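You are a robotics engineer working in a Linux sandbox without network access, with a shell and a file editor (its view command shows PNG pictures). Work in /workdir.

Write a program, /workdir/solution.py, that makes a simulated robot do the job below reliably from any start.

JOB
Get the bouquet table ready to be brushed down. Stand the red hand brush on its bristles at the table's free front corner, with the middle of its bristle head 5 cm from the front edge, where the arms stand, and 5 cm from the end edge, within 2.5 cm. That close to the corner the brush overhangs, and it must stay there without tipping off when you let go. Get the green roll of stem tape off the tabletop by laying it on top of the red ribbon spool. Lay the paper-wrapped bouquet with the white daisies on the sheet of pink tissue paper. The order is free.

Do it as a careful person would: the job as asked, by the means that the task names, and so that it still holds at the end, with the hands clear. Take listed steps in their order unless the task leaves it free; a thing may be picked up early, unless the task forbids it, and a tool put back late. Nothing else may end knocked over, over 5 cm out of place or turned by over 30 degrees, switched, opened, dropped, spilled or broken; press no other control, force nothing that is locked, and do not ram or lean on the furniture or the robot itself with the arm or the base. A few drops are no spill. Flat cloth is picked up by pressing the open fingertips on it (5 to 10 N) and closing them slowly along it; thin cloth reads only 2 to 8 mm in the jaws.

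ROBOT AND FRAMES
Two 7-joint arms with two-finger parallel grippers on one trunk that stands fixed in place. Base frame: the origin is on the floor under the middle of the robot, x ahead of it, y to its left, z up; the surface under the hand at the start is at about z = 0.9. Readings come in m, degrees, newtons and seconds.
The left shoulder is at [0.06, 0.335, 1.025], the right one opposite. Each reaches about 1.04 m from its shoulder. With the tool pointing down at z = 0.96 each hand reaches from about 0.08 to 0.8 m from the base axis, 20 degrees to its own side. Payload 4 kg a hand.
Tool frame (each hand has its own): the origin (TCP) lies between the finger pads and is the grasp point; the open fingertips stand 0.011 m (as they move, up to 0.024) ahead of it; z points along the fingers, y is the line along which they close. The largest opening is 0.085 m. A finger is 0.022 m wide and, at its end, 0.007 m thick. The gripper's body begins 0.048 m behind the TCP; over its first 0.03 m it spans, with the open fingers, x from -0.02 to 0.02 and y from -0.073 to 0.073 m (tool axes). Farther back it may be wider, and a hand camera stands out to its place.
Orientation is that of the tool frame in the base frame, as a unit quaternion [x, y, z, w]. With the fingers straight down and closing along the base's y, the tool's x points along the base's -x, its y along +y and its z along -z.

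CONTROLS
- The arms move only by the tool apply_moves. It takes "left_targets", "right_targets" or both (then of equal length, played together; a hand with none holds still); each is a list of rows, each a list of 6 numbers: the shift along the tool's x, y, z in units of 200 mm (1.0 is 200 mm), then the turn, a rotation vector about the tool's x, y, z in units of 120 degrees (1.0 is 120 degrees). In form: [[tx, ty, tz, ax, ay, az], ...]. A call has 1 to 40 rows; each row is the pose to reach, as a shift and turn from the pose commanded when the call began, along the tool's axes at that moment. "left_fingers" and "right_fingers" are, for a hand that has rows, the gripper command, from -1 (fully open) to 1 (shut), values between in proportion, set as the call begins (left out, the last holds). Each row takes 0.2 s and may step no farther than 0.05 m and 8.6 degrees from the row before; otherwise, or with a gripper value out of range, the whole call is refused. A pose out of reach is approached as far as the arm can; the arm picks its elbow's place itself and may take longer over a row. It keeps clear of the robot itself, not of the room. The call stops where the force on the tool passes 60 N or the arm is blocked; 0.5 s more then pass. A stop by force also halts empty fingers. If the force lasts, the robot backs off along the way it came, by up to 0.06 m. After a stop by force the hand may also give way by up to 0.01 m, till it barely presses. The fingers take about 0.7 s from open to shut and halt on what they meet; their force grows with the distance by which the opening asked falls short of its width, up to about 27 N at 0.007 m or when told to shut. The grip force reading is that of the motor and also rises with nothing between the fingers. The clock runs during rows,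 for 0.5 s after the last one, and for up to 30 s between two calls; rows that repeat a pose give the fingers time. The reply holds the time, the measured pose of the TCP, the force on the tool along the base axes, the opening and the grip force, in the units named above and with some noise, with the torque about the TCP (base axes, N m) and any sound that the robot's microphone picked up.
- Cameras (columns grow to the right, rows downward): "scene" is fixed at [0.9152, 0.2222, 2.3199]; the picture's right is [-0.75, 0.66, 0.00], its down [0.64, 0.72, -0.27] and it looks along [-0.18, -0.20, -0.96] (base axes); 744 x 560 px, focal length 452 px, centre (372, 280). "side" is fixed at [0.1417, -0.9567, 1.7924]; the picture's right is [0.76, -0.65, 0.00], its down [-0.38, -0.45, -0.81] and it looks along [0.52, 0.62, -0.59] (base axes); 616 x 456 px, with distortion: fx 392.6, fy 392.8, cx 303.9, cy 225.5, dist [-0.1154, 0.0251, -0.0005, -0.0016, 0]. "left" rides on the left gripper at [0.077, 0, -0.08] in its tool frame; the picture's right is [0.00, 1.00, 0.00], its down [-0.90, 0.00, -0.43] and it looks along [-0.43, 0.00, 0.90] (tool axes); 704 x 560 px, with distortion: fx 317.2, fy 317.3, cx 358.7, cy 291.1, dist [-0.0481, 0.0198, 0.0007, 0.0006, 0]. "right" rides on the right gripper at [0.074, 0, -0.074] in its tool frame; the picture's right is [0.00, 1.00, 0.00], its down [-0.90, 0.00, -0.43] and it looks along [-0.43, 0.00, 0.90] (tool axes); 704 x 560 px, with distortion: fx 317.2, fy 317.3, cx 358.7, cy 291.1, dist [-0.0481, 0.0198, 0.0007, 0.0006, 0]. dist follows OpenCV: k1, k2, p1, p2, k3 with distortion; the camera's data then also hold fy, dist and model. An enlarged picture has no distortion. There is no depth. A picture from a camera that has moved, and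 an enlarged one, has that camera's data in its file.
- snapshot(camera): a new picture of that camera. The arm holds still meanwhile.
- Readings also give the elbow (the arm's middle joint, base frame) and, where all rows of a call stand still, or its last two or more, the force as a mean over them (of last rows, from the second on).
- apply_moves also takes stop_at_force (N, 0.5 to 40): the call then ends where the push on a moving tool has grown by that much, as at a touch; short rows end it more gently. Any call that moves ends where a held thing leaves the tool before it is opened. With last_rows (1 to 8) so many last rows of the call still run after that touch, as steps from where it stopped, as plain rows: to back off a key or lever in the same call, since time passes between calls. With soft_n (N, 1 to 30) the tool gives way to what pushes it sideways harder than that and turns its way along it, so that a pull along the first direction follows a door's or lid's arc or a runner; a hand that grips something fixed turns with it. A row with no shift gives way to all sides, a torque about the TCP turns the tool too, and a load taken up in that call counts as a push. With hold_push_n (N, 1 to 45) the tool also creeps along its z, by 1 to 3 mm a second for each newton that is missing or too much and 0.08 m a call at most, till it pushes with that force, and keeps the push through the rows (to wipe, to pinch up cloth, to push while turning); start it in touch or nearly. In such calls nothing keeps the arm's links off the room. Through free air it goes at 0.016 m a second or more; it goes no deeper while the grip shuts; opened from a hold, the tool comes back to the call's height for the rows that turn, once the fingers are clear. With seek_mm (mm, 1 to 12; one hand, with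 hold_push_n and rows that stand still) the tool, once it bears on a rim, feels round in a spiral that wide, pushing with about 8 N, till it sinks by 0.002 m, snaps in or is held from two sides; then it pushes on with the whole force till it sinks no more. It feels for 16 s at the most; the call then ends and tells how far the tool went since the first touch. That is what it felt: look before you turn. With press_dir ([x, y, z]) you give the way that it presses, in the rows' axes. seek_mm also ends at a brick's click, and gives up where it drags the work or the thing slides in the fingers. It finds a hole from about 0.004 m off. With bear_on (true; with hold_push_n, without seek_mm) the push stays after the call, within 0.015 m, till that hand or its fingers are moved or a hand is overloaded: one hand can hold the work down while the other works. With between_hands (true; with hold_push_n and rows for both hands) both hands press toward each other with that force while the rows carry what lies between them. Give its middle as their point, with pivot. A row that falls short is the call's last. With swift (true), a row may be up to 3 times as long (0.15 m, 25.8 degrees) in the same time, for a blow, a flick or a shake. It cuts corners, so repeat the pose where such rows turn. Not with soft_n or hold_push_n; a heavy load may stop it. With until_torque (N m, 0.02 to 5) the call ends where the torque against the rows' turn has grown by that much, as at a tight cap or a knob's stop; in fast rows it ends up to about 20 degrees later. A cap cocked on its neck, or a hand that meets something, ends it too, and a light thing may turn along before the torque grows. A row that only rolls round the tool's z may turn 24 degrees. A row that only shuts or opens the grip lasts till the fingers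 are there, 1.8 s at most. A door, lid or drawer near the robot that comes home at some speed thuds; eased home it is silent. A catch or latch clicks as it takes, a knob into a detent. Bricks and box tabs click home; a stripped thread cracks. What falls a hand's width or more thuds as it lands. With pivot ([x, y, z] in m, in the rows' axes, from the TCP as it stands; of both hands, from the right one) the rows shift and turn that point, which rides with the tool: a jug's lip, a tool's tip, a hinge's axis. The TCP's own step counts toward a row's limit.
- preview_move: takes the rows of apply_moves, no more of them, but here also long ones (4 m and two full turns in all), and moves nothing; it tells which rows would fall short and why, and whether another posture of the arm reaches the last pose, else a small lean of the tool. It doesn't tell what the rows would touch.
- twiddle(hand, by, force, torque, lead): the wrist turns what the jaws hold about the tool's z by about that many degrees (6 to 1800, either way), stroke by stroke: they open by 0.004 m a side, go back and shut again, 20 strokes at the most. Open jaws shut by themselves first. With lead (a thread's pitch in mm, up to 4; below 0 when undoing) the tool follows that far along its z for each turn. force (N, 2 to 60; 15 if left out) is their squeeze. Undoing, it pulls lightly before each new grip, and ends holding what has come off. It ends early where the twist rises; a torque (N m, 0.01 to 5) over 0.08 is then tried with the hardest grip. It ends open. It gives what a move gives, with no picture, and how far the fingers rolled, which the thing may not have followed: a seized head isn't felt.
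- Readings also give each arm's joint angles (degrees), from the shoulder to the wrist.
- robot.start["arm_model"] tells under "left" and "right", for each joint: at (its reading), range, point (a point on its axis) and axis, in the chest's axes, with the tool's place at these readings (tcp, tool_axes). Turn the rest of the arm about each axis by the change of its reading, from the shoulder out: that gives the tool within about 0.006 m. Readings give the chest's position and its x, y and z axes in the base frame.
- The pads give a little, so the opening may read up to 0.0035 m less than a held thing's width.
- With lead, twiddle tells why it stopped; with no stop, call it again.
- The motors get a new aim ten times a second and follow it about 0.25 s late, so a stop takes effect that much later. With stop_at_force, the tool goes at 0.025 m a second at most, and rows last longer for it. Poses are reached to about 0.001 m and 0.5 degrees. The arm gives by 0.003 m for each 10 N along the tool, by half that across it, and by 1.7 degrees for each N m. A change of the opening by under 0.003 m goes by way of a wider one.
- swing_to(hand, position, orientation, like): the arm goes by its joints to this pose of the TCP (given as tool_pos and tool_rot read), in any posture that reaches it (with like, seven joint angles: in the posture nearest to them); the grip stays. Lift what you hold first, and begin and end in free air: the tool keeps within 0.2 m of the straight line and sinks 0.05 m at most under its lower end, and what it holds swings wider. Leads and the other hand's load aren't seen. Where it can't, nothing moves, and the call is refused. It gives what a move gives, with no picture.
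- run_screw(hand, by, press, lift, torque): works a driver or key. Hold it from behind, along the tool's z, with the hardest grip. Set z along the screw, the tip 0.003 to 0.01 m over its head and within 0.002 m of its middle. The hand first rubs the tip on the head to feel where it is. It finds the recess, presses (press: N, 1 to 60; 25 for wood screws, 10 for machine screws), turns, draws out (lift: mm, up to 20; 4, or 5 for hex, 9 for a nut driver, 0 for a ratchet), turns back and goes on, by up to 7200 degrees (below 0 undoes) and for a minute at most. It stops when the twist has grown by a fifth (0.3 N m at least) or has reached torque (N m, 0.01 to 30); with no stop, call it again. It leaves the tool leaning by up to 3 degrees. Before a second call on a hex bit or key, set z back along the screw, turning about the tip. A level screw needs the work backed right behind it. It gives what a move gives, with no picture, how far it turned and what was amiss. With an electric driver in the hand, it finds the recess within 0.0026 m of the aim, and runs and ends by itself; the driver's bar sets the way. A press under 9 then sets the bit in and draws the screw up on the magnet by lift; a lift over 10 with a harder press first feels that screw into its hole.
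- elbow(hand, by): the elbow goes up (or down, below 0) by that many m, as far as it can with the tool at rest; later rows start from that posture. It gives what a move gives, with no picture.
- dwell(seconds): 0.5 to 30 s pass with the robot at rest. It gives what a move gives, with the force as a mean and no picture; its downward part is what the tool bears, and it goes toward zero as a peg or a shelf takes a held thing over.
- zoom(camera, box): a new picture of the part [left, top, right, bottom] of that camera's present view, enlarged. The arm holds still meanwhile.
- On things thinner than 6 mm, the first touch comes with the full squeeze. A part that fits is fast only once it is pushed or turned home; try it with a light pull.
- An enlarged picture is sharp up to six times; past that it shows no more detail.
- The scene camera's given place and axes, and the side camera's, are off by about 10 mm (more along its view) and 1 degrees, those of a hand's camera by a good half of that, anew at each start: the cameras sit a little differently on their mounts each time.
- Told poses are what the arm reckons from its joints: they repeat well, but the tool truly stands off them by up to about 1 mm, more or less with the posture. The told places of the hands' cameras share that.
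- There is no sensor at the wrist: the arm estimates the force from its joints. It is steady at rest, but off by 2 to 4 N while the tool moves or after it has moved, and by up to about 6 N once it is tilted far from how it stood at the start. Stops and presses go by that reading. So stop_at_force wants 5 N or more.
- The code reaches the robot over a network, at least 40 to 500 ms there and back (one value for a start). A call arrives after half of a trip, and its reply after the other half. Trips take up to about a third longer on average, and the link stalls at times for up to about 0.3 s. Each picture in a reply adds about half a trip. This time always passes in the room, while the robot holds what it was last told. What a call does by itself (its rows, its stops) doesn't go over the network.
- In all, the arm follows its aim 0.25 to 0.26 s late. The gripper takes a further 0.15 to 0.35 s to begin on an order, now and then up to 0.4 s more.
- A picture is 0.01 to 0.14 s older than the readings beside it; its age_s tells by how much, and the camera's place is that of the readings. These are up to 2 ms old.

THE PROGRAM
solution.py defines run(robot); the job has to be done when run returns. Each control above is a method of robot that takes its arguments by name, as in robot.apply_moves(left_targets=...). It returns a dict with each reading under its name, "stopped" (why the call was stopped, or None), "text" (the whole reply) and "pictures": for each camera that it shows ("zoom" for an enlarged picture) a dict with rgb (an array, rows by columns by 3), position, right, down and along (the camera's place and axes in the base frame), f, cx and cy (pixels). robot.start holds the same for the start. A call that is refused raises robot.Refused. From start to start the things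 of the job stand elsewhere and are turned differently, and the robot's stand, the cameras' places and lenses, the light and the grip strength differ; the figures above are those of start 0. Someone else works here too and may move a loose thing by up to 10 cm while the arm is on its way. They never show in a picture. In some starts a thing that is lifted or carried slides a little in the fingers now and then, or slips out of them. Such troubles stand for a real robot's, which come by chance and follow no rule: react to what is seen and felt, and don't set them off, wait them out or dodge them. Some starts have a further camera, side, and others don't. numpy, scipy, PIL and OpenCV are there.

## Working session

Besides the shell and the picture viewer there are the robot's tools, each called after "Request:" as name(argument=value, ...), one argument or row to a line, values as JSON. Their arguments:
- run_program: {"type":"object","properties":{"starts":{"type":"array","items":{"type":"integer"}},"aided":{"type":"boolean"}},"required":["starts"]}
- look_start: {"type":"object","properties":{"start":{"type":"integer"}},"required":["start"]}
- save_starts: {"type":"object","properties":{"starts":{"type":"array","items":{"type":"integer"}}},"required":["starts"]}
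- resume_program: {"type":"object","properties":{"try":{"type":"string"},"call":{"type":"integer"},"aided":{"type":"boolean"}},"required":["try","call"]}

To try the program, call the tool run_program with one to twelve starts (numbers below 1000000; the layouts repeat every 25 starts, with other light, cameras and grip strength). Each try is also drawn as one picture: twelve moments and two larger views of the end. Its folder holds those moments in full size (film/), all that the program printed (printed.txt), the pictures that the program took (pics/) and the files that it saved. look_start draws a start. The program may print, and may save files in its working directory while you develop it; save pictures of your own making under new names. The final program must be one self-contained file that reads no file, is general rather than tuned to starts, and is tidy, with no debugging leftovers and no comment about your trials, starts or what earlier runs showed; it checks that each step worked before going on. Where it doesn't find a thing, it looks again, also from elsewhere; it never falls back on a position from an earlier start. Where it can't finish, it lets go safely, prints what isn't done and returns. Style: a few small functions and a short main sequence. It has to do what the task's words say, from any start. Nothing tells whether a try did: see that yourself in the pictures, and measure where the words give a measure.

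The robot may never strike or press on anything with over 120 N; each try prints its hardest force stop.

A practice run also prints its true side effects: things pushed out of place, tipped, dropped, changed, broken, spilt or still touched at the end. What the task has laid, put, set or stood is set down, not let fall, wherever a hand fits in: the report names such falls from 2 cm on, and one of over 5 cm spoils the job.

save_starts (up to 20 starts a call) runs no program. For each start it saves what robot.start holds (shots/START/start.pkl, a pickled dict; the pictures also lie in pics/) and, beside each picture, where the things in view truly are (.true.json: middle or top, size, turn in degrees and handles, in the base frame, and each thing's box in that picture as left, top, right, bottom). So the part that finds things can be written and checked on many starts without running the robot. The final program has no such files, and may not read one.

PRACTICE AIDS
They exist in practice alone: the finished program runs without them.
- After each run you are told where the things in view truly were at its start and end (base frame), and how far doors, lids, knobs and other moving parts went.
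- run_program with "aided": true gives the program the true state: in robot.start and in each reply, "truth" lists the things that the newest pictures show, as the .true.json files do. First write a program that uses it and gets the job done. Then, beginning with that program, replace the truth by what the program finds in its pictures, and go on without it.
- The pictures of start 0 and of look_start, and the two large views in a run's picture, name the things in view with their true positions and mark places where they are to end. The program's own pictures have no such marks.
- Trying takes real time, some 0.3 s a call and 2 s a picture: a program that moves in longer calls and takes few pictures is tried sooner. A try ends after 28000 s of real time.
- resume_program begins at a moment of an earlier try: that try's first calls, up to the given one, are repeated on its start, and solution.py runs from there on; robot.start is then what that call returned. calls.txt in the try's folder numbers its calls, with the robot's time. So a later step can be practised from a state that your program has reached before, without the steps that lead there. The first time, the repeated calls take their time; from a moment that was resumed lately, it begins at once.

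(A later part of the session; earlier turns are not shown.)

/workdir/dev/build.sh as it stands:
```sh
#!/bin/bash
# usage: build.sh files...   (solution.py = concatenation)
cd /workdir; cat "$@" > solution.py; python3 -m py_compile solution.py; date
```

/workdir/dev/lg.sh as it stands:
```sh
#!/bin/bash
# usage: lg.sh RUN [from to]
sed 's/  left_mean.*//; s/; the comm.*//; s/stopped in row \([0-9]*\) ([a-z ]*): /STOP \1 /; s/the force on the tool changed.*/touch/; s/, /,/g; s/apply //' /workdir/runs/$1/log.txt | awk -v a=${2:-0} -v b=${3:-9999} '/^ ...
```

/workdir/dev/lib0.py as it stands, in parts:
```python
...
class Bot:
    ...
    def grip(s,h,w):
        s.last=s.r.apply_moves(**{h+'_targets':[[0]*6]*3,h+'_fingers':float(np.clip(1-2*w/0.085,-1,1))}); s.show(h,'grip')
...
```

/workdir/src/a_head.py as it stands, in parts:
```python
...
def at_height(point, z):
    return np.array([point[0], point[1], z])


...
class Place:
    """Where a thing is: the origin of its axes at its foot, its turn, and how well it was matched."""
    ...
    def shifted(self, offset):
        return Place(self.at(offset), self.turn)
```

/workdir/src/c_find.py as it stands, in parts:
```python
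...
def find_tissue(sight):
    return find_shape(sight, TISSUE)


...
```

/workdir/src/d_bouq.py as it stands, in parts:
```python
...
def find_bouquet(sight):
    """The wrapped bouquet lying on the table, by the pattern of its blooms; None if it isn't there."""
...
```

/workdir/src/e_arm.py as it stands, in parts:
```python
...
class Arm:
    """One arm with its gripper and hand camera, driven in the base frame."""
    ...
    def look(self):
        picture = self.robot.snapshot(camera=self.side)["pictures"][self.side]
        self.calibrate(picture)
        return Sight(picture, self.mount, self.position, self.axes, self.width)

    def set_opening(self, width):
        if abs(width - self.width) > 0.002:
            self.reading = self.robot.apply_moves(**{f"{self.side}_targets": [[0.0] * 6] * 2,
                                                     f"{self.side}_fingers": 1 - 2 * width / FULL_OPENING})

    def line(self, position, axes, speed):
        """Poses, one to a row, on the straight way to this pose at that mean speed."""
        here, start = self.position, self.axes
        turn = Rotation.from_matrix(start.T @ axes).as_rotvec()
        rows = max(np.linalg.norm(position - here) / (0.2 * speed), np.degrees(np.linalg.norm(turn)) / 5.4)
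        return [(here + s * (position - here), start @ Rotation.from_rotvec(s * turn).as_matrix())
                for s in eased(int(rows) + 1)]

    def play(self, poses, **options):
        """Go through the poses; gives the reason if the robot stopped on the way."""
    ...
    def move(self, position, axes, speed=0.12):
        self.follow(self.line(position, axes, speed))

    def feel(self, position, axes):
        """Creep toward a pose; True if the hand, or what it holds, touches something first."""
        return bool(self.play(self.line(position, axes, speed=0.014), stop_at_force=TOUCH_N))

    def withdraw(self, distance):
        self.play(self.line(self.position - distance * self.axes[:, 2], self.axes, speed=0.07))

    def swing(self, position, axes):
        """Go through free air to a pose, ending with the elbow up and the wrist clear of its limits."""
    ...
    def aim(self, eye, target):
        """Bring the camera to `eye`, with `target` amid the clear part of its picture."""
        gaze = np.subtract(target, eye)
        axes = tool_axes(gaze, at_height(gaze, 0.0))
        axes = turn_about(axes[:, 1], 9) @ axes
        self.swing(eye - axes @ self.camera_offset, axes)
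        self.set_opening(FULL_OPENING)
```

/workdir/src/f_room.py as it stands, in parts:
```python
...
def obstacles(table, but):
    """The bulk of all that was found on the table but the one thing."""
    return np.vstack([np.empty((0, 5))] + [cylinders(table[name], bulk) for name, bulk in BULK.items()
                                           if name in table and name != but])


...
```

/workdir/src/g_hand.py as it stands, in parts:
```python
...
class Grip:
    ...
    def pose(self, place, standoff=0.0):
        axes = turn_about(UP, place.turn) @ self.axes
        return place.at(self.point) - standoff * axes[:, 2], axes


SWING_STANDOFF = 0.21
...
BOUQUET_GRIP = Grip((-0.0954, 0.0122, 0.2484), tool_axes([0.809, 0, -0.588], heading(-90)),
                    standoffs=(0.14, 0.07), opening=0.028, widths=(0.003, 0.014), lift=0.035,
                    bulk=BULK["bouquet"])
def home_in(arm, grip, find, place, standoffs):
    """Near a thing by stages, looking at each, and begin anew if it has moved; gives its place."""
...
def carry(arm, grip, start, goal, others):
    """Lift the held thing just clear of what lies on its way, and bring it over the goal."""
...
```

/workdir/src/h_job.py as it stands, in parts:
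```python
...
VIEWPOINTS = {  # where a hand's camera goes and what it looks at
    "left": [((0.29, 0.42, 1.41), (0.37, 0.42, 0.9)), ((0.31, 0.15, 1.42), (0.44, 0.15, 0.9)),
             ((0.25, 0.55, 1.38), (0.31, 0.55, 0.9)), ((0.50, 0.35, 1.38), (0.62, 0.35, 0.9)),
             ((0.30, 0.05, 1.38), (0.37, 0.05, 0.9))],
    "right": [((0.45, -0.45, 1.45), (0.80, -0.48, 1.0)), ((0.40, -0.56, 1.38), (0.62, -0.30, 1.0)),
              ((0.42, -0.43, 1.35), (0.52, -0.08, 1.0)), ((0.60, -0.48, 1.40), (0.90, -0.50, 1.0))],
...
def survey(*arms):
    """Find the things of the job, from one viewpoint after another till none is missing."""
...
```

Request:
run_program(
  starts=[0,2,3,4,5,6,8,9,11,12],
  aided=true,
)

```text
start 0: the program ran to its end; ended at 179 s after 76 calls; force stops 0; side effects: none; picture: runs/007_start0/film.png
truly, at the start (base frame, m): hand brush middle [0.54, 0.439, 0.939], turned 90.0 degrees; bouquet table middle [0.735, -0.26, 0.45], turned -90.0 degrees; stem tape middle [0.442, 0.277, 0.906], turned -68.0 degrees; new ribbon spool middle [0.672, 0.341, 0.92], turned -173.0 degrees; wrapped daisy bouquet middle [0.976, -0.459, 1.028], turned -90.0 degrees; tissue paper middle [0.52, 0.0, 0.9], its own corners [[0.36, 0.2, 0.9], [0.36, -0.2, 0.9], [0.68, -0.2, 0.9], [0.68, 0.2, 0.9]], 100% lying open
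truly, at the end (base frame, m): hand brush middle [0.409, 0.568, 0.939], turned 145.0 degrees; bouquet table middle [0.735, -0.26, 0.45], turned -90.0 degrees; stem tape middle [0.678, 0.343, 0.946], turned -68.0 degrees; new ribbon spool middle [0.672, 0.341, 0.92], turned -173.0 degrees; wrapped daisy bouquet middle [0.525, 0.042, 1.031], turned -1.0 degrees; tissue paper middle [0.52, 0.0, 0.9], its own corners [[0.36, 0.2, 0.9], [0.36, -0.2, 0.9], [0.68, -0.2, 0.9], [0.68, 0.2, 0.9]], 100% lying open

start 2: the program ran to its end; ended at 389 s after 146 calls; force stops 0; side effects: none; picture: runs/007_start2/film.png
truly, at the start (base frame, m): hand brush middle [0.49, 0.389, 0.939], turned 90.0 degrees; bouquet table middle [0.685, -0.31, 0.45], turned -90.0 degrees; stem tape middle [0.35, 0.217, 0.906], turned 101.0 degrees; new ribbon spool middle [0.603, 0.29, 0.92], turned -56.0 degrees; wrapped daisy bouquet middle [0.926, -0.509, 1.028], turned -90.0 degrees; tissue paper middle [0.47, -0.05, 0.9], its own corners [[0.31, 0.15, 0.9], [0.31, -0.25, 0.9], [0.63, -0.25, 0.9], [0.63, 0.15, 0.9]], 100% lying open
truly, at the end (base frame, m): hand brush middle [0.366, 0.531, 0.939], turned 155.0 degrees; bouquet table middle [0.685, -0.31, 0.45], turned -90.0 degrees; stem tape middle [0.604, 0.29, 0.946], turned 101.0 degrees; new ribbon spool middle [0.603, 0.29, 0.92], turned -56.0 degrees; wrapped daisy bouquet middle [0.473, -0.014, 1.031], turned 0.0 degrees; tissue paper middle [0.47, -0.05, 0.9], its own corners [[0.31, 0.15, 0.9], [0.31, -0.25, 0.9], [0.63, -0.25, 0.9], [0.63, 0.15, 0.9]], 100% lying open
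Trying to stand the brush at the corner: stopped in row 10 (left hand): the held thing left the tool; the commanded pose is now the measured one
Trying to lay the bouquet on the tissue: stopped in row 24 (right hand): the held thing left the tool; the commanded pose is now the measured one
Trying to lay the bouquet on the tissue: it found no way there; nothing moved
Trying to lay the bouquet on the tissue: it found no way there; nothing moved
Trying to lay the bouquet on the tissue: it found no way there; nothing moved
Trying to lay the bouquet on the tissue: it found no way there; nothing moved
Not done: lay the bouquet on the tissue.

start 3: the program ran to its end; ended at 241 s after 102 calls; force stops 0; side effects: none; picture: runs/007_start3/film.png
truly, at the start (base frame, m): hand brush middle [0.39, 0.389, 0.939], turned 90.0 degrees; bouquet table middle [0.585, -0.31, 0.45], turned -90.0 degrees; stem tape middle [0.303, 0.232, 0.906], turned -43.0 degrees; new ribbon spool middle [0.505, 0.299, 0.92], turned -15.0 degrees; wrapped daisy bouquet middle [0.826, -0.509, 1.028], turned -90.0 degrees; tissue paper middle [0.37, -0.05, 0.9], its own corners [[0.21, 0.15, 0.9], [0.21, -0.25, 0.9], [0.53, -0.25, 0.9], [0.53, 0.15, 0.9]], 100% lying open; box lid middle [0.67, 0.48, 0.972], turned -78.0 degrees; tape dispenser middle [0.65, 0.25, 0.936], turned -75.0 degrees; gift box middle [0.67, 0.48, 0.936], turned -78.0 degrees
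truly, at the end (base frame, m): hand brush middle [0.266, 0.53, 0.939], turned 156.0 degrees; bouquet table middle [0.585, -0.31, 0.45], turned -90.0 degrees; stem tape middle [0.511, 0.299, 0.946], turned -44.0 degrees; new ribbon spool middle [0.505, 0.299, 0.92], turned -15.0 degrees; wrapped daisy bouquet middle [0.38, -0.013, 1.031], turned -2.0 degrees; tissue paper middle [0.37, -0.05, 0.9], its own corners [[0.21, 0.15, 0.9], [0.21, -0.25, 0.9], [0.53, -0.25, 0.9], [0.53, 0.15, 0.9]], 100% lying open; white petal middle [0.502, -0.676, 0.901], turned -172.0 degrees
Trying to lay the tape on the spool: stopped in row 8 (left hand): the held thing left the tool; the commanded pose is now the measured one

start 4: the program ran to its end; ended at 210 s after 77 calls; force stops 0; side effects: none; picture: runs/007_start4/film.png
truly, at the start (base frame, m): hand brush middle [0.39, 0.389, 0.939], turned 90.0 degrees; bouquet table middle [0.585, -0.31, 0.45], turned -90.0 degrees; stem tape middle [0.219, 0.217, 0.906], turned -50.0 degrees; new ribbon spool middle [0.53, 0.283, 0.92], turned -169.0 degrees; wrapped daisy bouquet middle [0.826, -0.509, 1.028], turned -90.0 degrees; tissue paper middle [0.37, -0.05, 0.9], its own corners [[0.21, 0.15, 0.9], [0.21, -0.25, 0.9], [0.53, -0.25, 0.9], [0.53, 0.15, 0.9]], 100% lying open; tape dispenser middle [0.65, 0.25, 0.936], turned -75.0 degrees
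truly, at the end (base frame, m): hand brush middle [0.256, 0.512, 0.939], turned 135.0 degrees; bouquet table middle [0.585, -0.31, 0.45], turned -90.0 degrees; stem tape middle [0.532, 0.282, 0.946], turned -50.0 degrees; new ribbon spool middle [0.53, 0.283, 0.92], turned -169.0 degrees; wrapped daisy bouquet middle [0.375, -0.012, 1.031], turned -1.0 degrees; tissue paper middle [0.37, -0.05, 0.9], its own corners [[0.21, 0.15, 0.9], [0.21, -0.25, 0.9], [0.53, -0.25, 0.9], [0.53, 0.15, 0.9]], 100% lying open; white petal middle [0.502, -0.676, 0.901], turned -172.0 degrees

start 5: the program ran to its end; ended at 480 s after 200 calls; force stops 0; side effects: none; picture: runs/007_start5/film.png
truly, at the start (base frame, m): hand brush middle [0.39, 0.289, 0.939], turned 90.0 degrees; bouquet table middle [0.585, -0.41, 0.45], turned -90.0 degrees; stem tape middle [0.269, 0.122, 0.906], turned 57.0 degrees; new ribbon spool middle [0.496, 0.18, 0.92], turned -65.0 degrees; wrapped daisy bouquet middle [0.826, -0.609, 1.028], turned -90.0 degrees; tissue paper middle [0.37, -0.15, 0.9], its own corners [[0.21, 0.05, 0.9], [0.21, -0.35, 0.9], [0.53, -0.35, 0.9], [0.53, 0.05, 0.9]], 100% lying open; box lid middle [0.67, 0.38, 0.972], turned -78.0 degrees; tape dispenser middle [0.65, 0.15, 0.936], turned -75.0 degrees; gift box middle [0.67, 0.38, 0.936], turned -78.0 degrees
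truly, at the end (base frame, m): hand brush middle [0.261, 0.421, 0.939], turned 145.0 degrees; bouquet table middle [0.585, -0.41, 0.45], turned -90.0 degrees; stem tape middle [0.5, 0.177, 0.946], turned 58.0 degrees; new ribbon spool middle [0.496, 0.18, 0.92], turned -65.0 degrees; wrapped daisy bouquet middle [0.375, -0.116, 1.032], turned 2.0 degrees; tissue paper middle [0.37, -0.15, 0.9], its own corners [[0.21, 0.05, 0.9], [0.21, -0.35, 0.9], [0.53, -0.35, 0.9], [0.53, 0.05, 0.9]], 100% lying open
Trying to lay the bouquet on the tissue: stopped in row 23 (right hand): the held thing left the tool; the commanded pose is now the measured one
Not done: lay the bouquet on the tissue.

start 6: the program ran to its end; ended at 176 s after 77 calls; force stops 0; side effects: none; picture: runs/007_start6/film.png
truly, at the start (base frame, m): hand brush middle [0.44, 0.339, 0.939], turned 90.0 degrees; bouquet table middle [0.635, -0.36, 0.45], turned -90.0 degrees; stem tape middle [0.337, 0.212, 0.906], turned -27.0 degrees; new ribbon spool middle [0.548, 0.292, 0.92], turned 84.0 degrees; wrapped daisy bouquet middle [0.876, -0.559, 1.028], turned -90.0 degrees; tissue paper middle [0.42, -0.1, 0.9], its own corners [[0.26, 0.1, 0.9], [0.26, -0.3, 0.9], [0.58, -0.3, 0.9], [0.58, 0.1, 0.9]], 100% lying open; tape dispenser middle [0.7, 0.2, 0.936], turned -75.0 degrees
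truly, at the end (base frame, m): hand brush middle [0.321, 0.49, 0.939], turned 165.0 degrees; bouquet table middle [0.635, -0.36, 0.45], turned -90.0 degrees; stem tape middle [0.55, 0.291, 0.946], turned -27.0 degrees; new ribbon spool middle [0.548, 0.292, 0.92], turned 84.0 degrees; wrapped daisy bouquet middle [0.423, -0.064, 1.031], turned 1.0 degrees; tissue paper middle [0.42, -0.1, 0.9], its own corners [[0.26, 0.1, 0.9], [0.26, -0.3, 0.9], [0.58, -0.3, 0.9], [0.58, 0.1, 0.9]], 100% lying open

start 8: the program ran to its end; ended at 473 s after 181 calls; force stops 0; side effects: tissue was pushed out of place; picture: runs/007_start8/film.png
truly, at the start (base frame, m): hand brush middle [0.39, 0.389, 0.939], turned 90.0 degrees; bouquet table middle [0.585, -0.31, 0.45], turned -90.0 degrees; stem tape middle [0.222, 0.278, 0.906], turned -152.0 degrees; new ribbon spool middle [0.504, 0.311, 0.92], turned -166.0 degrees; wrapped daisy bouquet middle [0.826, -0.509, 1.028], turned -90.0 degrees; tissue paper middle [0.37, -0.05, 0.9], its own corners [[0.21, 0.15, 0.9], [0.21, -0.25, 0.9], [0.53, -0.25, 0.9], [0.53, 0.15, 0.9]], 100% lying open; box lid middle [0.67, 0.48, 0.972], turned -78.0 degrees; gift box middle [0.67, 0.48, 0.936], turned -78.0 degrees; tape dispenser middle [0.65, 0.25, 0.936], turned -75.0 degrees
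truly, at the end (base frame, m): hand brush middle [0.269, 0.538, 0.939], turned 165.0 degrees; bouquet table middle [0.585, -0.31, 0.45], turned -90.0 degrees; stem tape middle [0.504, 0.312, 0.946], turned -152.0 degrees; new ribbon spool middle [0.504, 0.311, 0.92], turned -166.0 degrees; wrapped daisy bouquet middle [0.46, -0.06, 1.031], turned -99.0 degrees; tissue paper middle [0.331, 0.004, 0.901], its own corners [[0.096, 0.079, 0.875], [0.31, -0.247, 0.9], [0.573, -0.068, 0.9], [0.348, 0.238, 0.917]], 100% lying open
Trying to lay the bouquet on the tissue: stopped in row 32 (right hand): the held thing left the tool; the commanded pose is now the measured one
Trying to lay the bouquet on the tissue: row 1 steps farther than a row can; nothing moved
Trying to lay the bouquet on the tissue: the right hand does not reach that far
Trying to lay the bouquet on the tissue: no sight of the bouquet
Trying to lay the bouquet on the tissue: no sight of the bouquet
Trying to lay the bouquet on the tissue: no sight of the bouquet and the tissue
Not done: lay the bouquet on the tissue.

start 9: the program ran to its end; ended at 181 s after 84 calls; force stops 0; side effects: none; picture: runs/007_start9/film.png
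truly, at the start (base frame, m): hand brush middle [0.39, 0.489, 0.939], turned 90.0 degrees; bouquet table middle [0.585, -0.21, 0.45], turned -90.0 degrees; stem tape middle [0.314, 0.349, 0.906], turned 108.0 degrees; new ribbon spool middle [0.496, 0.532, 0.92], turned -89.0 degrees; wrapped daisy bouquet middle [0.826, -0.408, 1.028], turned -90.0 degrees; tissue paper middle [0.37, 0.05, 0.9], its own corners [[0.21, 0.25, 0.9], [0.21, -0.15, 0.9], [0.53, -0.15, 0.9], [0.53, 0.25, 0.9]], 100% lying open; box lid middle [0.67, 0.58, 0.972], turned -78.0 degrees; tape dispenser middle [0.65, 0.35, 0.936], turned -75.0 degrees; gift box middle [0.67, 0.58, 0.936], turned -78.0 degrees
truly, at the end (base frame, m): hand brush middle [0.243, 0.606, 0.939], turned 125.0 degrees; bouquet table middle [0.585, -0.21, 0.45], turned -90.0 degrees; stem tape middle [0.499, 0.533, 0.946], turned 103.0 degrees; new ribbon spool middle [0.496, 0.532, 0.92], turned -89.0 degrees; wrapped daisy bouquet middle [0.382, 0.092, 1.031], turned 0.0 degrees; tissue paper middle [0.37, 0.05, 0.9], its own corners [[0.21, 0.25, 0.9], [0.21, -0.15, 0.9], [0.53, -0.15, 0.9], [0.53, 0.25, 0.9]], 100% lying open; white petal middle [0.502, -0.576, 0.901], turned -172.0 degrees
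truly, parts that move: leaf shine spray trigger turns from 0 (shut) to 20 (open) degrees: -0 at the start, -0 to -0 on the way, -0 at the end

start 11: the program ran to its end; ended at 229 s after 90 calls; force stops 0; side effects: none; picture: runs/007_start11/film.png
truly, at the start (base frame, m): hand brush middle [0.39, 0.389, 0.939], turned 90.0 degrees; bouquet table middle [0.585, -0.31, 0.45], turned -90.0 degrees; stem tape middle [0.311, 0.248, 0.906], turned -55.0 degrees; new ribbon spool middle [0.483, 0.412, 0.92], turned -101.0 degrees; wrapped daisy bouquet middle [0.826, -0.508, 1.028], turned -90.0 degrees; tissue paper middle [0.37, -0.05, 0.9], its own corners [[0.21, 0.15, 0.9], [0.21, -0.25, 0.9], [0.53, -0.25, 0.9], [0.53, 0.15, 0.9]], 100% lying open; box lid middle [0.67, 0.48, 0.972], turned -78.0 degrees; gift box middle [0.67, 0.48, 0.936], turned -78.0 degrees; tape dispenser middle [0.65, 0.25, 0.936], turned -75.0 degrees
truly, at the end (base frame, m): hand brush middle [0.244, 0.504, 0.939], turned 125.0 degrees; bouquet table middle [0.585, -0.31, 0.45], turned -90.0 degrees; stem tape middle [0.489, 0.415, 0.946], turned -55.0 degrees; new ribbon spool middle [0.483, 0.412, 0.92], turned -101.0 degrees; wrapped daisy bouquet middle [0.372, 0.013, 1.032], turned 0.0 degrees; tissue paper middle [0.37, -0.05, 0.9], its own corners [[0.21, 0.15, 0.9], [0.21, -0.25, 0.9], [0.53, -0.25, 0.9], [0.53, 0.15, 0.9]], 100% lying open; white petal middle [0.502, -0.676, 0.901], turned -172.0 degrees

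start 12: the program ran to its end; ended at 460 s after 158 calls; force stops 0; side effects: hand brush tipped; picture: runs/007_start12/film.png
truly, at the start (base frame, m): hand brush middle [0.39, 0.289, 0.939], turned 90.0 degrees; bouquet table middle [0.585, -0.41, 0.45], turned -90.0 degrees; stem tape middle [0.254, 0.129, 0.906], turned 78.0 degrees; new ribbon spool middle [0.497, 0.166, 0.92], turned -173.0 degrees; wrapped daisy bouquet middle [0.826, -0.609, 1.028], turned -90.0 degrees; tissue paper middle [0.37, -0.15, 0.9], its own corners [[0.21, 0.05, 0.9], [0.21, -0.35, 0.9], [0.53, -0.35, 0.9], [0.53, 0.05, 0.9]], 100% lying open; tape dispenser middle [0.65, 0.15, 0.936], turned -75.0 degrees; box lid middle [0.67, 0.38, 0.972], turned -78.0 degrees; gift box middle [0.67, 0.38, 0.936], turned -78.0 degrees
truly, at the end (base frame, m): hand brush middle [0.351, 0.346, 0.918], turned 122.0 degrees; bouquet table middle [0.585, -0.41, 0.45], turned -90.0 degrees; stem tape middle [0.497, 0.168, 0.946], turned 79.0 degrees; new ribbon spool middle [0.497, 0.166, 0.92], turned -173.0 degrees; wrapped daisy bouquet middle [0.374, -0.11, 1.031], turned -1.0 degrees; tissue paper middle [0.37, -0.15, 0.9], its own corners [[0.21, 0.05, 0.9], [0.21, -0.35, 0.9], [0.53, -0.35, 0.9], [0.53, 0.05, 0.9]], 100% lying open
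Trying to stand the brush at the corner: stopped in row 15 (left hand): the held thing left the tool; the commanded pose is now the measured one
Trying to stand the brush at the corner: no sight of the brush
Trying to stand the brush at the corner: no sight of the brush
Trying to stand the brush at the corner: no sight of the brush
Trying to stand the brush at the corner: no sight of the brush
Trying to stand the brush at the corner: no sight of the brush
Not done: stand the brush at the corner.
```

```bash
cd /workdir; for s in 12 2 3; do echo == $s; n=$(grep -m1 "held thing" runs/007_start$s/log.txt | cut -d' ' -f1); dev/lg.sh 007_start$s $((n-2)) $((n+2)); done; echo == 8;  n=$(grep -m1 "held thing" runs/007_start8/log.txt | cut -d' ' -f1); dev/lg.sh 007_start8 $((n-2)) $((n+42)) | grep -v "find [wgr]\|tabletop\| l "
```

```text
== 12
19 l 48.8 [0.3887,0.3123,0.9704] F [1.3,-0.4,0.8] w 0.0359 q [-6,9,-10,112,2,59,-95]
20 l 50.4 [0.3887,0.3132,0.9954] F [0.5,1.0,-4.3] w 0.0359 q [-6,7,-10,110,1,64,-94] 
      > hand brush [0.389,0.29,0.964] 90.0 1 0.925
21 l 54.0 [0.2818,0.4103,0.9952] F [0.0,0.7,0.1] w 0.0 q [-19,-6,2,122,0,64,-124] STOP 15 the held thing left the tool
      > hand brush [0.351,0.346,0.918] 122.0 90 0.9
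22 l 55.8 [0.2817,0.4103,0.9952] F [-0.1,0.2,0.5] w 0.0604 q [-19,-6,2,122,0,64,-124]
23 l 58.5 [0.281,0.4106,1.1252] F [0.0,1.0,-0.8] w 0.0604 q [-19,-11,2,102,0,89,-124] 
== 2
19 l 55.6 [0.4903,0.414,0.9702] F [1.9,0.4,1.0] w 0.036 q [0,22,16,95,-6,64,-73]
      > hand brush [0.491,0.389,0.939] 90.0 1 0.9
20 l 57.4 [0.4912,0.4146,0.9948] F [0.8,0.6,-1.7] w 0.036 q [0,21,16,91,-6,69,-73] 
      > hand brush [0.491,0.39,0.964] 90.0 0 0.925
21 l 60.3 [0.443,0.4508,0.9944] F [-0.5,0.0,0.0] w 0.0 q [-1,16,21,99,-6,66,-85] STOP 10 the held thing left the tool
      > hand brush [0.476,0.399,0.939] 90.0 0 0.9
22 l 62.5 [0.4434,0.45,0.9945] F [0.1,-1.0,-1.0] w 0.06 q [-1,16,21,99,-6,66,-85]
23 l 65.5 [0.4421,0.4497,1.1242] F [-0.6,0.4,0.8] w 0.06 q [0,12,22,80,-4,89,-86] 
== 3
44 l 103.8 [0.3759,0.2306,0.9201] F [-1.6,-0.5,-1.0] w 0.0655 q [10,13,-9,118,2,49,-20]
45 l 105.9 [0.3752,0.2306,0.9748] F [-1.2,0.9,-3.1] w 0.0655 q [10,8,-9,112,2,60,-19] 
      > stem tape [0.374,0.231,0.961] -47.0 0 0.954
46 l 108.0 [0.4322,0.2584,0.9734] F [-0.2,0.7,-0.6] w 0.0 q [5,14,-6,104,2,62,-12] STOP 8 the held thing left the tool
      > stem tape [0.38,0.233,0.906] -45.0 0 0.9
47 l 110.1 [0.4322,0.2582,0.9736] F [-0.1,0.6,-0.3] w 0.0853 q [6,14,-6,104,2,62,-12]
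48 l 112.4 [0.4322,0.2581,1.0738] F [0.3,1.8,-1.3] w 0.0853 q [5,10,-6,90,1,80,-12] 
== 8
61 r 153.0 [0.7301,-0.4965,1.1475] F [-0.2,-1.0,0.3] w 0.0076 q [-31,22,-13,85,-29,24,-49]
62 r 154.8 [0.7314,-0.4962,1.183] F [-0.1,1.3,-5.5] w 0.0076 q [-29,20,-10,80,-26,30,-53] 
      > aisy bouquet [0.828,-0.509,1.064] -90.0 0 0.93
63 r 161.8 [0.4229,-0.1823,1.1864] F [0.9,0.2,1.4] w 0.0 q [-39,12,-29,92,-47,91,16] STOP 32 the held thing left the tool
      > aisy bouquet [0.505,-0.096,1.031] -7.0 0 0.9
      > tissue paper [0.373,-0.046,0.9] None None 0
64 r 163.3 [0.4232,-0.1838,1.1859] F [-0.5,-0.1,2.0] w 0.028 q [-39,12,-28,92,-47,90,16]
65 r 166.1 [0.4244,-0.297,1.2682] F [-1.9,1.4,1.7] w 0.028 q [-47,17,-24,70,-46,112,11] 
66 swing r 169.2 [0.4556,-0.4495,1.3396] F [0.6,2.5,-0.5] w 0.028 q [-36,-13,-3,81,-22,70,27] 
67 r 171.1 [0.4556,-0.4497,1.3395] F [2.4,2.2,0.7] w 0.0851 q [-36,-13,-3,81,-22,70,27]
   find bouquet ([0.508,-0.094,0.9],82,0.75)
   find tissue None
   find tissue ([0.373,-0.042,0.9],90,0.76)
74 swing r 189.2 [0.4591,-0.356,1.2722] F [-1.0,0.5,1.6] w 0.0851 q [-48,21,-19,64,-47,113,9] 
75 r 190.9 [0.4591,-0.3559,1.2721] F [-1.2,-0.2,1.1] w 0.0283 q [-48,21,-19,64,-47,113,9]
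76 r 192.2 [0.4676,-0.2985,1.2301] F [-0.6,-0.7,-0.4] w 0.0283 q [-44,18,-20,76,-46,102,12] 
   find bouquet ([0.507,-0.095,0.9],82,0.77)
78 r 194.4 [0.4742,-0.2437,1.1895] F [-1.5,0.2,1.5] w 0.0283 q [-39,16,-22,86,-47,91,14] 
   find bouquet ([0.5,-0.095,0.9],86,0.73)
80 r 200.9 [0.4825,-0.1882,1.149] F [-1.3,-2.4,1.1] w 0.0283 q [-33,16,-24,94,-48,80,16] 
81 r 202.7 [0.483,-0.1887,1.1478] F [-1.2,-1.0,2.4] w 0.0084 q [-34,17,-24,94,-49,80,16]
82 r 204.6 [0.4819,-0.1882,1.1845] F [-1.3,0.4,-4.5] w 0.0081 q [-33,15,-24,88,-48,84,10] 
      > aisy bouquet [0.504,-0.097,1.066] -7.0 1 0.928
      > tissue paper [0.373,-0.046,0.902] None None 0
83 r 208.1 [0.3607,-0.1011,1.1833] F [-0.2,-2.3,-4.8] w 0.0081 q [-31,0,-27,105,-54,85,15] 
      > aisy bouquet [0.37,-0.006,1.066] 1.0 0 0.932
      > tissue paper [0.326,0.011,0.902] None None 0
   find tissue ([0.321,0.009,0.9],122,0.74)
85 r 209.8 [0.3599,-0.1027,1.1831] F [-0.4,-1.4,-4.5] w 0.0081 q [-31,0,-27,104,-54,85,15] 
      > aisy bouquet [0.37,-0.009,1.065] 1.0 1 0.928
86 r 218.2 [0.2652,-0.0109,1.1905] F [-0.7,1.3,-4.1] w 0.0059 q [-87,4,-177,102,49,78,-177]  right hand out of reach,appro: row 25 (row 25: the arm would meet the robot's body; short by 0.00
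      > aisy bouquet [0.35,0.02,1.063] -73.0 13 0.873
REFUSED apply_moves row 1 steps farther than a row can; nothing moved
87 r 223.6 [0.2666,-0.0128,1.1886] F [-1.1,0.5,-6.8] w 0.0059 q [-87,4,-176,102,49,78,-177] STOP 18 the arm was blocked
      > aisy bouquet [0.35,0.016,1.06] -73.0 12 0.871
88 r 225.3 [0.2665,-0.0129,1.189] F [-0.4,0.6,-1.3] w 0.028 q [-87,4,-176,102,49,77,-176]
      > aisy bouquet [0.388,0.01,1.031] -71.0 0 0.9
89 r 226.9 [0.2493,-0.015,1.2076] F [-0.8,1.2,-1.2] w 0.028 q [-84,4,-176,99,48,83,-176]  right hand out of reach,appro: row 4 (row 4: joint 3,7 at its end (1 is at the shoulder); short by 0
90 swing r 238.0 [0.4561,-0.4495,1.3386] F [-1.1,1.4,0.4] w 0.0283 q [-36,-13,-3,82,-22,69,28]  stops so far: 1
      > aisy bouquet [0.478,-0.075,1.031] -51.0 0 0.9
      > tissue paper [0.331,0.004,0.901] None None 0
91 r 239.9 [0.4559,-0.45,1.339] F [-0.4,1.0,1.2] w 0.0851 q [-36,-13,-3,81,-22,70,28]
   find bouquet None
93 swing r 244.7 [0.4078,-0.5495,1.27] F [0.4,-0.3,-0.1] w 0.0851 q [-75,20,-17,63,-46,110,96]  stops so far: 1
   find bouquet ([0.474,-0.07,0.9],41,0.61)
   find tissue None
   find tissue None
   find tissue None
   find tissue None
   find tissue ([0.331,0.001,0.9],124,0.8)
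```

```bash
cd /workdir && ls runs/007_start12/*.pkl | head -14 | xargs -n1 basename | tr '\n' ' '; ls runs/007_start8/*.pkl | xargs -n1 basename | sed -n 18,30p | tr '\n' ' '; cat > dev/show.py <<'E'
"show.py scale cols pkl[:l,t,r,b] ..."
import sys,pickle,cv2,numpy as np
sc,cols=float(sys.argv[1]),int(sys.argv[2]); ims=[]
for a in sys.argv[3:]:
    f,*b=a.split(':'); im=list(pickle.load(open('/workdir/runs/'+f+'.pkl','rb'))['pictures'].values())[0]['rgb']
    if b: l,t,r,bb=map(int,b[0].split(',')); im=im[t:bb,l:r]
    ims.append(cv2.resize(im,(int(704*sc),int(560*sc)),interpolation=cv2.INTER_AREA))
while len(ims)%cols: ims.append(ims[0]*0)
cv2.imwrite('/tmp/o.png',np.vstack([np.hstack(ims[i:i+cols]) for i in range(0,len(ims),cols)])[...,::-1])
E
```

```text
p002_right.pkl p005_left.pkl p007_left.pkl p010_left.pkl p015_left.pkl p017_left.pkl p024_right.pkl p028_left.pkl p030_left.pkl p032_left.pkl p034_left.pkl p036_left.pkl p037_right.pkl p039_left.pkl p068_right.pkl p070_left.pkl p072_left.pkl p077_right.pkl p079_right.pkl p084_left.pkl p092_right.pkl p094_right.pkl p096_left.pkl p098_left.pkl p100_left.pkl p102_left.pkl p104_left.pkl 
```

```bash
cd /workdir && python3 dev/show.py .62 3 007_start12/p028_left:220,120,520,360 007_start12/p034_left:200,250,500,490 007_start12/p017_left 007_start8/p072_left 007_start8/p084_left 007_start8/p104_left
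```

```text
(no output)
```

View /tmp/o.png

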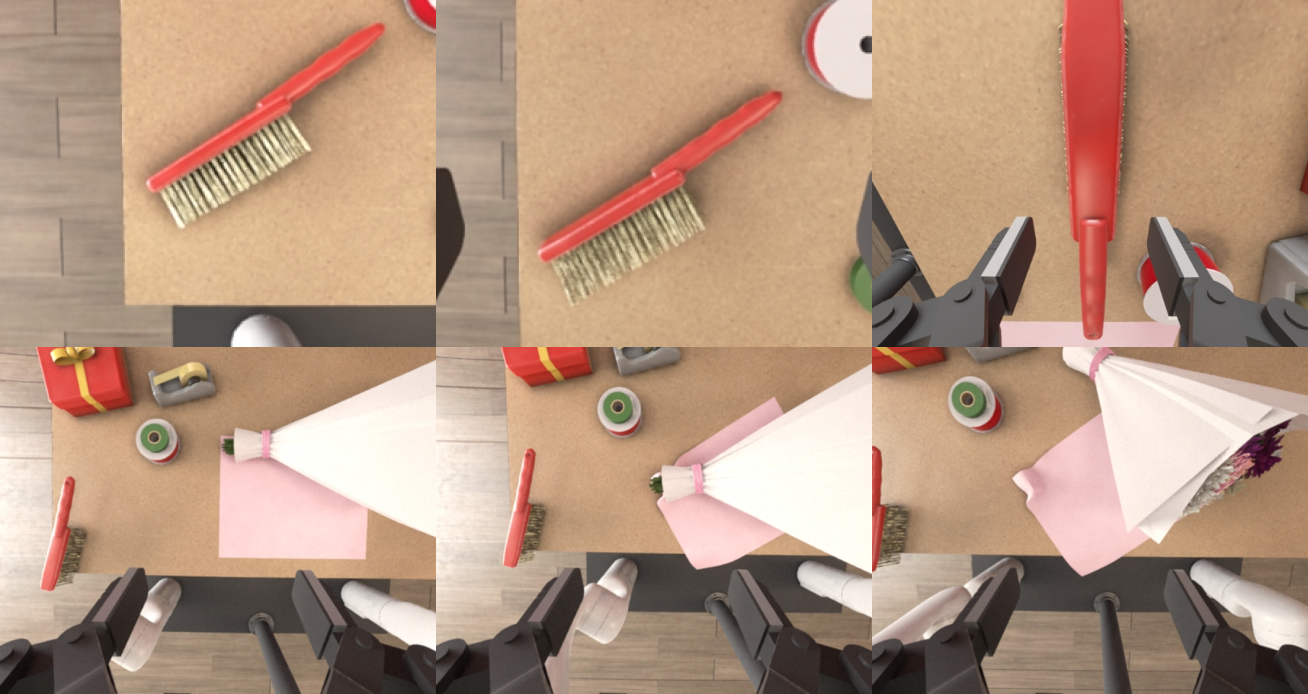

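```bash
cd /workdir && for s in 2 5 11; do echo == $s; n=$(grep "^[0-9]* apply r.*force on the tool" runs/007_start$s/log.txt | head -1 | cut -d' ' -f1); dev/lg.sh 007_start$s $((n-5)) $((n+22)) | grep -v "find [wgr]\|tabletop\| l \|tissue None" | sed 's/ F \[[^]]*\]//' | head -28; done
```

```text
== 2
104 r 283.3 [0.6867,-0.3204,1.1839] w 0.0076 q [-29,22,-15,78,-47,56,-14] 
      > aisy bouquet [0.766,-0.268,1.067] -49.0 1 0.932
105 r 290.9 [0.4607,-0.1111,1.1846] w 0.0076 q [-27,16,-30,88,-47,81,8] 
      > aisy bouquet [0.47,-0.017,1.067] 2.0 0 0.934
   find tissue ([0.473,-0.049,0.9],90,0.94)
107 r 293.2 [0.4623,-0.1126,1.1828] w 0.0076 q [-27,16,-29,88,-47,81,9] 
      > aisy bouquet [0.472,-0.018,1.066] 2.0 1 0.931
108 r 294.5 [0.4607,-0.1094,1.184] w 0.0076 q [-27,15,-29,89,-48,80,8] 
      > aisy bouquet [0.473,-0.016,1.066] 0.0 1 0.931
109 r 298.5 [0.4612,-0.1092,1.148] w 0.0076 q [-27,17,-29,94,-48,76,13] STOP 15 touch
      > aisy bouquet [0.473,-0.014,1.031] 0.0 0 0.9
110 r 300.4 [0.4607,-0.1096,1.1478] w 0.0284 q [-26,17,-29,94,-48,76,13]
111 r 303.5 [0.4602,-0.2224,1.2306] w 0.0284 q [-37,17,-24,78,-46,99,10] 
112 swing r 306.1 [0.4552,-0.4495,1.3393] w 0.0284 q [-36,-13,-3,81,-22,70,28] 
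113 r 308.3 [0.4552,-0.4497,1.3392] w 0.0852 q [-36,-13,-3,81,-22,70,28]
   find bouquet ([0.292,-0.129,0.9],175,0.59)
   find tissue ([0.473,-0.049,0.9],90,0.97)
REFUSED swing_to it found no way there; nothing moved
   find bouquet ([0.292,-0.125,0.9],174,0.61)
   find tissue ([0.473,-0.05,0.9],90,0.97)
REFUSED swing_to it found no way there; nothing moved
   find bouquet ([0.29,-0.12,0.9],170,0.6)
   find tissue ([0.473,-0.049,0.9],90,0.97)
REFUSED swing_to it found no way there; nothing moved
== 5
82 r 202.8 [0.6057,-0.4529,1.1842] w 0.0083 q [-47,16,-13,86,-51,64,-5] 
      > aisy bouquet [0.689,-0.409,1.066] -55.0 2 0.926
83 r 210.7 [0.365,-0.2126,1.1822] w 0.0083 q [-44,4,-22,101,-48,98,25] 
      > aisy bouquet [0.376,-0.107,1.055] 2.0 3 0.911
   find tissue ([0.377,-0.154,0.9],90,0.9)
85 r 212.4 [0.3654,-0.2142,1.1834] w 0.0083 q [-44,5,-22,100,-47,98,25] 
      > aisy bouquet [0.375,-0.108,1.056] 2.0 3 0.913
86 r 213.4 [0.3651,-0.2154,1.1827] w 0.0083 q [-44,5,-22,100,-47,98,25] 
87 r 216.3 [0.3645,-0.2156,1.1573] w 0.0083 q [-44,6,-22,104,-47,95,29] STOP 11 touch
      > aisy bouquet [0.374,-0.107,1.032] 2.0 2 0.893
88 r 217.9 [0.3644,-0.215,1.1576] w 0.0281 q [-44,6,-22,104,-47,95,28]
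      > aisy bouquet [0.379,-0.106,1.031] 2.0 0 0.9
89 r 220.7 [0.365,-0.3284,1.2398] w 0.0281 q [-51,12,-15,82,-44,116,26] 
90 swing r 224.0 [0.4554,-0.4509,1.3397] w 0.0281 q [-36,-13,-3,81,-22,70,28] 
91 r 226.2 [0.4552,-0.4507,1.3397] w 0.085 q [-36,-13,-3,81,-22,70,28]
   find bouquet ([0.43,-0.112,0.9],77,0.67)
   find tissue ([0.379,-0.151,0.9],90,0.89)
98 swing r 248.2 [0.3595,-0.3681,1.2718] w 0.085 q [74,-34,78,81,-20,97,-12] 
99 r 250.4 [0.3595,-0.368,1.2722] w 0.0284 q [74,-34,78,81,-20,97,-12]
100 r 251.8 [0.3718,-0.3128,1.2308] w 0.0284 q [73,-33,76,94,-22,85,-9] 
   find bouquet ([0.378,-0.109,0.9],94,0.78)
102 r 254.2 [0.3791,-0.3174,1.2304] w 0.0284 q [93,-38,86,82,-16,96,-6] 
   find bouquet ([0.381,-0.107,0.9],92,0.78)
104 r 256.4 [0.3736,-0.2601,1.1899] w 0.0284 q [91,-36,83,96,-19,84,-4] 
   find bouquet ([0.377,-0.109,0.9],94,0.75)
106 r 263.1 [0.3717,-0.2024,1.1484] w 0.0284 q [95,-34,83,106,-21,71,-2] 
107 r 264.9 [0.3716,-0.2026,1.1481] w 0.0079 q [95,-34,83,106,-21,71,-2]
108 r 266.7 [0.3722,-0.2019,1.1832] w 0.0079 q [92,-32,80,101,-22,76,-6] 
== 11
68 r 169.1 [0.7315,-0.4957,1.184] w 0.0081 q [-34,21,-19,80,-17,29,-61] 
      > aisy bouquet [0.828,-0.506,1.064] -90.0 1 0.929
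69 r 178.6 [0.3608,-0.1075,1.1842] w 0.0076 q [-53,1,-48,104,-53,85,14] 
      > aisy bouquet [0.373,0.007,1.049] 0.0 2 0.907
   find tissue ([0.373,-0.045,0.9],90,0.91)
71 r 180.4 [0.3593,-0.107,1.1846] w 0.0076 q [-53,1,-48,104,-53,86,14] 
72 r 182.1 [0.3598,-0.1051,1.1822] w 0.0076 q [-53,2,-48,104,-53,85,15] 
      > aisy bouquet [0.372,0.011,1.048] 0.0 2 0.908
73 r 184.7 [0.3608,-0.1048,1.1641] w 0.0076 q [-52,3,-48,107,-53,82,18] STOP 9 touch
      > aisy bouquet [0.372,0.013,1.032] 0.0 1 0.897
74 r 186.2 [0.3603,-0.1047,1.1642] w 0.0281 q [-52,2,-48,107,-53,82,17]
75 r 188.9 [0.3598,-0.219,1.2457] w 0.0281 q [-60,4,-38,90,-49,106,17] 
76 swing r 191.7 [0.4548,-0.45,1.3404] w 0.0281 q [-36,-13,-3,81,-22,70,28] 
77 r 193.8 [0.4546,-0.4502,1.3396] w 0.0853 q [-36,-13,-3,81,-22,70,28]
   find bouquet None
79 swing r 198.6 [0.4072,-0.5503,1.2699] w 0.0853 q [-75,20,-16,63,-46,110,97] 
   find bouquet ([0.372,0.012,0.9],90,0.63)
   find tissue ([0.374,-0.048,0.9],91,0.7)
```

```bash
cd /workdir && cat > dev/e4.py <<'E'


def run(robot):
    left, right = Arm(robot, "left"), Arm(robot, "right")
    table = survey(right, left); grip=BOUQUET_GRIP; others=obstacles(table,'bouquet')
    tissue=table['tissue']; b=table['bouquet']
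    goal=Place(tissue.point,48).shifted([0.02,0,0])
    right.swing(*grip.pose(b,SWING_STANDOFF)); right.set_opening(grip.opening)
    for off in ([.20,-.06,0],[.12,.0,0],[.04,-.06,0],[.08,.04,0],None):
        b=home_in(right,grip,find_bouquet,b,[.14])
        right.move(*grip.pose(b),speed=.05); right.set_opening(0)
        g=Place(goal.point+(off or 0),goal.turn)
        try: carry(right,grip,b,g,others)
        except Trouble as t: print(t)
        if off:
            right.play(right.line(right.position+[-.04,.04,0],right.axes,.05),right_fingers=0.1)
        else:
            right.feel(at_height(right.position,1.141),right.axes)
        right.set_opening(grip.opening); right.withdraw(.14)
        b=find_bouquet(right.look()) or g
    for vp in VIEWPOINTS['right'][:3]:
        try: right.aim(*vp); find_bouquet(right.look())
        except robot.Refused: pass
    find_tissue(left.look())
E
dev/build.sh src/*.py dev/e4.py dev/spy.py
```

```text
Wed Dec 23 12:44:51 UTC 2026
```

Request:
run_program(
  starts=[12,9,0],
  aided=true,
)

```text
start 12: the program ran to its end; ended at 144 s after 67 calls; force stops 0; side effects: none; picture: runs/008_start12/film.png
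truly, at the start (base frame, m): hand brush middle [0.39, 0.289, 0.939], turned 90.0 degrees; bouquet table middle [0.585, -0.41, 0.45], turned -90.0 degrees; stem tape middle [0.254, 0.129, 0.906], turned 78.0 degrees; new ribbon spool middle [0.497, 0.166, 0.92], turned -173.0 degrees; wrapped daisy bouquet middle [0.826, -0.609, 1.028], turned -90.0 degrees; tissue paper middle [0.37, -0.15, 0.9], its own corners [[0.21, 0.05, 0.9], [0.21, -0.35, 0.9], [0.53, -0.35, 0.9], [0.53, 0.05, 0.9]], 100% lying open; tape dispenser middle [0.65, 0.15, 0.936], turned -75.0 degrees; box lid middle [0.67, 0.38, 0.972], turned -78.0 degrees; gift box middle [0.67, 0.38, 0.936], turned -78.0 degrees
truly, at the end (base frame, m): hand brush middle [0.39, 0.289, 0.939], turned 90.0 degrees; bouquet table middle [0.585, -0.41, 0.45], turned -90.0 degrees; stem tape middle [0.254, 0.129, 0.906], turned 78.0 degrees; new ribbon spool middle [0.497, 0.166, 0.92], turned -173.0 degrees; wrapped daisy bouquet middle [0.383, -0.136, 1.032], turned -43.0 degrees; tissue paper middle [0.371, -0.149, 0.9], its own corners [[0.214, 0.053, 0.9], [0.208, -0.347, 0.9], [0.527, -0.352, 0.9], [0.533, 0.048, 0.9]], 100% lying open

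start 9: the program ran to its end; ended at 145 s after 70 calls; force stops 0; side effects: none; picture: runs/008_start9/film.png
truly, at the start (base frame, m): hand brush middle [0.39, 0.489, 0.939], turned 90.0 degrees; bouquet table middle [0.585, -0.21, 0.45], turned -90.0 degrees; stem tape middle [0.314, 0.349, 0.906], turned 108.0 degrees; new ribbon spool middle [0.496, 0.532, 0.92], turned -89.0 degrees; wrapped daisy bouquet middle [0.826, -0.408, 1.028], turned -90.0 degrees; tissue paper middle [0.37, 0.05, 0.9], its own corners [[0.21, 0.25, 0.9], [0.21, -0.15, 0.9], [0.53, -0.15, 0.9], [0.53, 0.25, 0.9]], 100% lying open; box lid middle [0.67, 0.58, 0.972], turned -78.0 degrees; tape dispenser middle [0.65, 0.35, 0.936], turned -75.0 degrees; gift box middle [0.67, 0.58, 0.936], turned -78.0 degrees
truly, at the end (base frame, m): hand brush middle [0.39, 0.489, 0.939], turned 90.0 degrees; bouquet table middle [0.585, -0.21, 0.45], turned -90.0 degrees; stem tape middle [0.314, 0.349, 0.906], turned 108.0 degrees; new ribbon spool middle [0.496, 0.532, 0.92], turned -89.0 degrees; wrapped daisy bouquet middle [0.391, 0.066, 1.031], turned -45.0 degrees; tissue paper middle [0.37, 0.05, 0.9], its own corners [[0.21, 0.25, 0.9], [0.21, -0.149, 0.9], [0.529, -0.15, 0.9], [0.53, 0.25, 0.9]], 100% lying open

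start 0: the program ran to its end; ended at 145 s after 68 calls; force stops 0; side effects: none; picture: runs/008_start0/film.png
truly, at the start (base frame, m): hand brush middle [0.54, 0.439, 0.939], turned 90.0 degrees; bouquet table middle [0.735, -0.26, 0.45], turned -90.0 degrees; stem tape middle [0.442, 0.277, 0.906], turned -68.0 degrees; new ribbon spool middle [0.672, 0.341, 0.92], turned -173.0 degrees; wrapped daisy bouquet middle [0.976, -0.459, 1.028], turned -90.0 degrees; tissue paper middle [0.52, 0.0, 0.9], its own corners [[0.36, 0.2, 0.9], [0.36, -0.2, 0.9], [0.68, -0.2, 0.9], [0.68, 0.2, 0.9]], 100% lying open
truly, at the end (base frame, m): hand brush middle [0.54, 0.439, 0.939], turned 90.0 degrees; bouquet table middle [0.735, -0.26, 0.45], turned -90.0 degrees; stem tape middle [0.442, 0.277, 0.906], turned -68.0 degrees; new ribbon spool middle [0.673, 0.343, 0.92], turned -171.0 degrees; wrapped daisy bouquet middle [0.543, 0.012, 1.032], turned -45.0 degrees; tissue paper middle [0.52, 0.0, 0.9], its own corners [[0.361, 0.2, 0.9], [0.36, -0.199, 0.9], [0.68, -0.2, 0.9], [0.681, 0.2, 0.9]], 100% lying open
```

```bash
cd /workdir && for s in 12 9 0; do echo == $s; grep -c "tissue paper" runs/008_start$s/log.txt; grep -B3 "spool \[" runs/008_start$s/log.txt | cut -c1-90; dev/lg.sh 008_start$s 58 | sed 's/ F \[[^]]*\]//' | grep -v ">" | tail -14; done; python3 dev/show.py .55 3 $(for s in 12 9 0; do ls runs/008_start$s/p*left.pkl | tail -1 | sed 's/runs.//; s/.pkl//'; done) $(for s in 12 9 0; do ls runs/008_start$s/p*right.pkl | tail -2 | head -1 | sed 's/runs.//; s/.pkl//'; done)
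```

```text
== 12
2
58 r 130.7 [0.2333,-0.2827,1.23] w 0.0279 q [-25,-33,25,114,-41,98,0] 
   find bouquet ([0.382,-0.136,0.9],48,0.75)
60 swing r 133.8 [0.4558,-0.45,1.3397] w 0.0279 q [-36,-13,-3,81,-22,70,28] 
61 r 135.7 [0.4553,-0.4498,1.3398] w 0.0851 q [-36,-13,-3,81,-22,69,28]
   find bouquet None
63 swing r 140.4 [0.4081,-0.5496,1.2695] w 0.0851 q [-76,20,-18,63,-45,110,96] 
   find bouquet ([0.38,-0.136,0.9],50,0.59)
65 swing r 142.7 [0.4259,-0.4089,1.2408] w 0.0851 q [-58,18,-15,74,-47,111,108] 
   find bouquet None
   find tissue ([0.37,-0.149,0.9],89,0.9)
== 9
0
58 r 123.7 [0.3124,0.0037,1.1836] w 0.006 q [-9,-28,-36,119,-50,40,-46] 
59 r 126.8 [0.3113,0.0041,1.1527] w 0.006 q [-8,-27,-37,124,-55,33,-42] STOP 13 touch
60 r 128.2 [0.3118,0.0037,1.1527] w 0.0281 q [-8,-27,-38,124,-54,34,-42]
61 r 130.9 [0.2366,-0.0801,1.2357] w 0.0281 q [-2,-43,-13,116,-43,63,-49] 
   find bouquet ([0.395,0.062,0.9],44,0.72)
63 swing r 136.0 [0.4534,-0.4508,1.3459] w 0.0281 q [-35,-13,-2,80,-22,71,27] 
64 r 137.8 [0.4526,-0.4506,1.3459] w 0.0852 q [-35,-13,-2,80,-22,71,27]
   find bouquet None
66 swing r 142.0 [0.4064,-0.553,1.2762] w 0.0852 q [-79,21,-24,61,-43,110,94] 
   find bouquet ([0.393,0.059,0.9],46,0.55)
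68 swing r 144.1 [0.4253,-0.413,1.2476] w 0.0852 q [-62,19,-20,72,-46,111,106] 
   find bouquet None
   find tissue None
== 0
0
46 apply r 103.2 [0.5443, -0.0055, 1.1827] F [-2.5, 0.1, -6.1] w 0.0076 q [8, 6, -18, 98, 
      > aisy bouquet [0.614, 0.057, 1.065] -41.0 1 0.93
47 apply r 105.0 [0.5045, 0.0334, 1.1839] F [-2.2, -0.5, -2.7] w 0.0383 q [15, 4, -18, 101
      > ribbon spool [0.673, 0.343, 0.92] -171.0 0 0.9
58 r 128.1 [0.4652,-0.0452,1.1479] w 0.0275 q [14,-5,-7,116,-53,27,-24]
59 r 130.8 [0.389,-0.1293,1.2307] w 0.0275 q [8,-21,2,112,-42,52,-32] 
   find bouquet ([0.541,0.014,0.9],45,0.77)
61 swing r 135.3 [0.4529,-0.4503,1.3442] w 0.0275 q [-35,-13,-2,80,-22,71,27] 
62 r 137.1 [0.453,-0.4497,1.3447] w 0.0848 q [-35,-13,-2,80,-22,70,27]
   find bouquet None
64 swing r 141.5 [0.4062,-0.552,1.2753] w 0.0848 q [-80,21,-24,62,-43,110,94] 
   find bouquet ([0.534,0.015,0.9],48,0.67)
66 swing r 144.1 [0.4246,-0.4121,1.2468] w 0.0848 q [-58,18,-14,73,-47,112,107] 
   find bouquet ([0.543,0.007,0.9],44,0.7)
   find tissue ([0.524,0.002,0.9],90,0.74)
```

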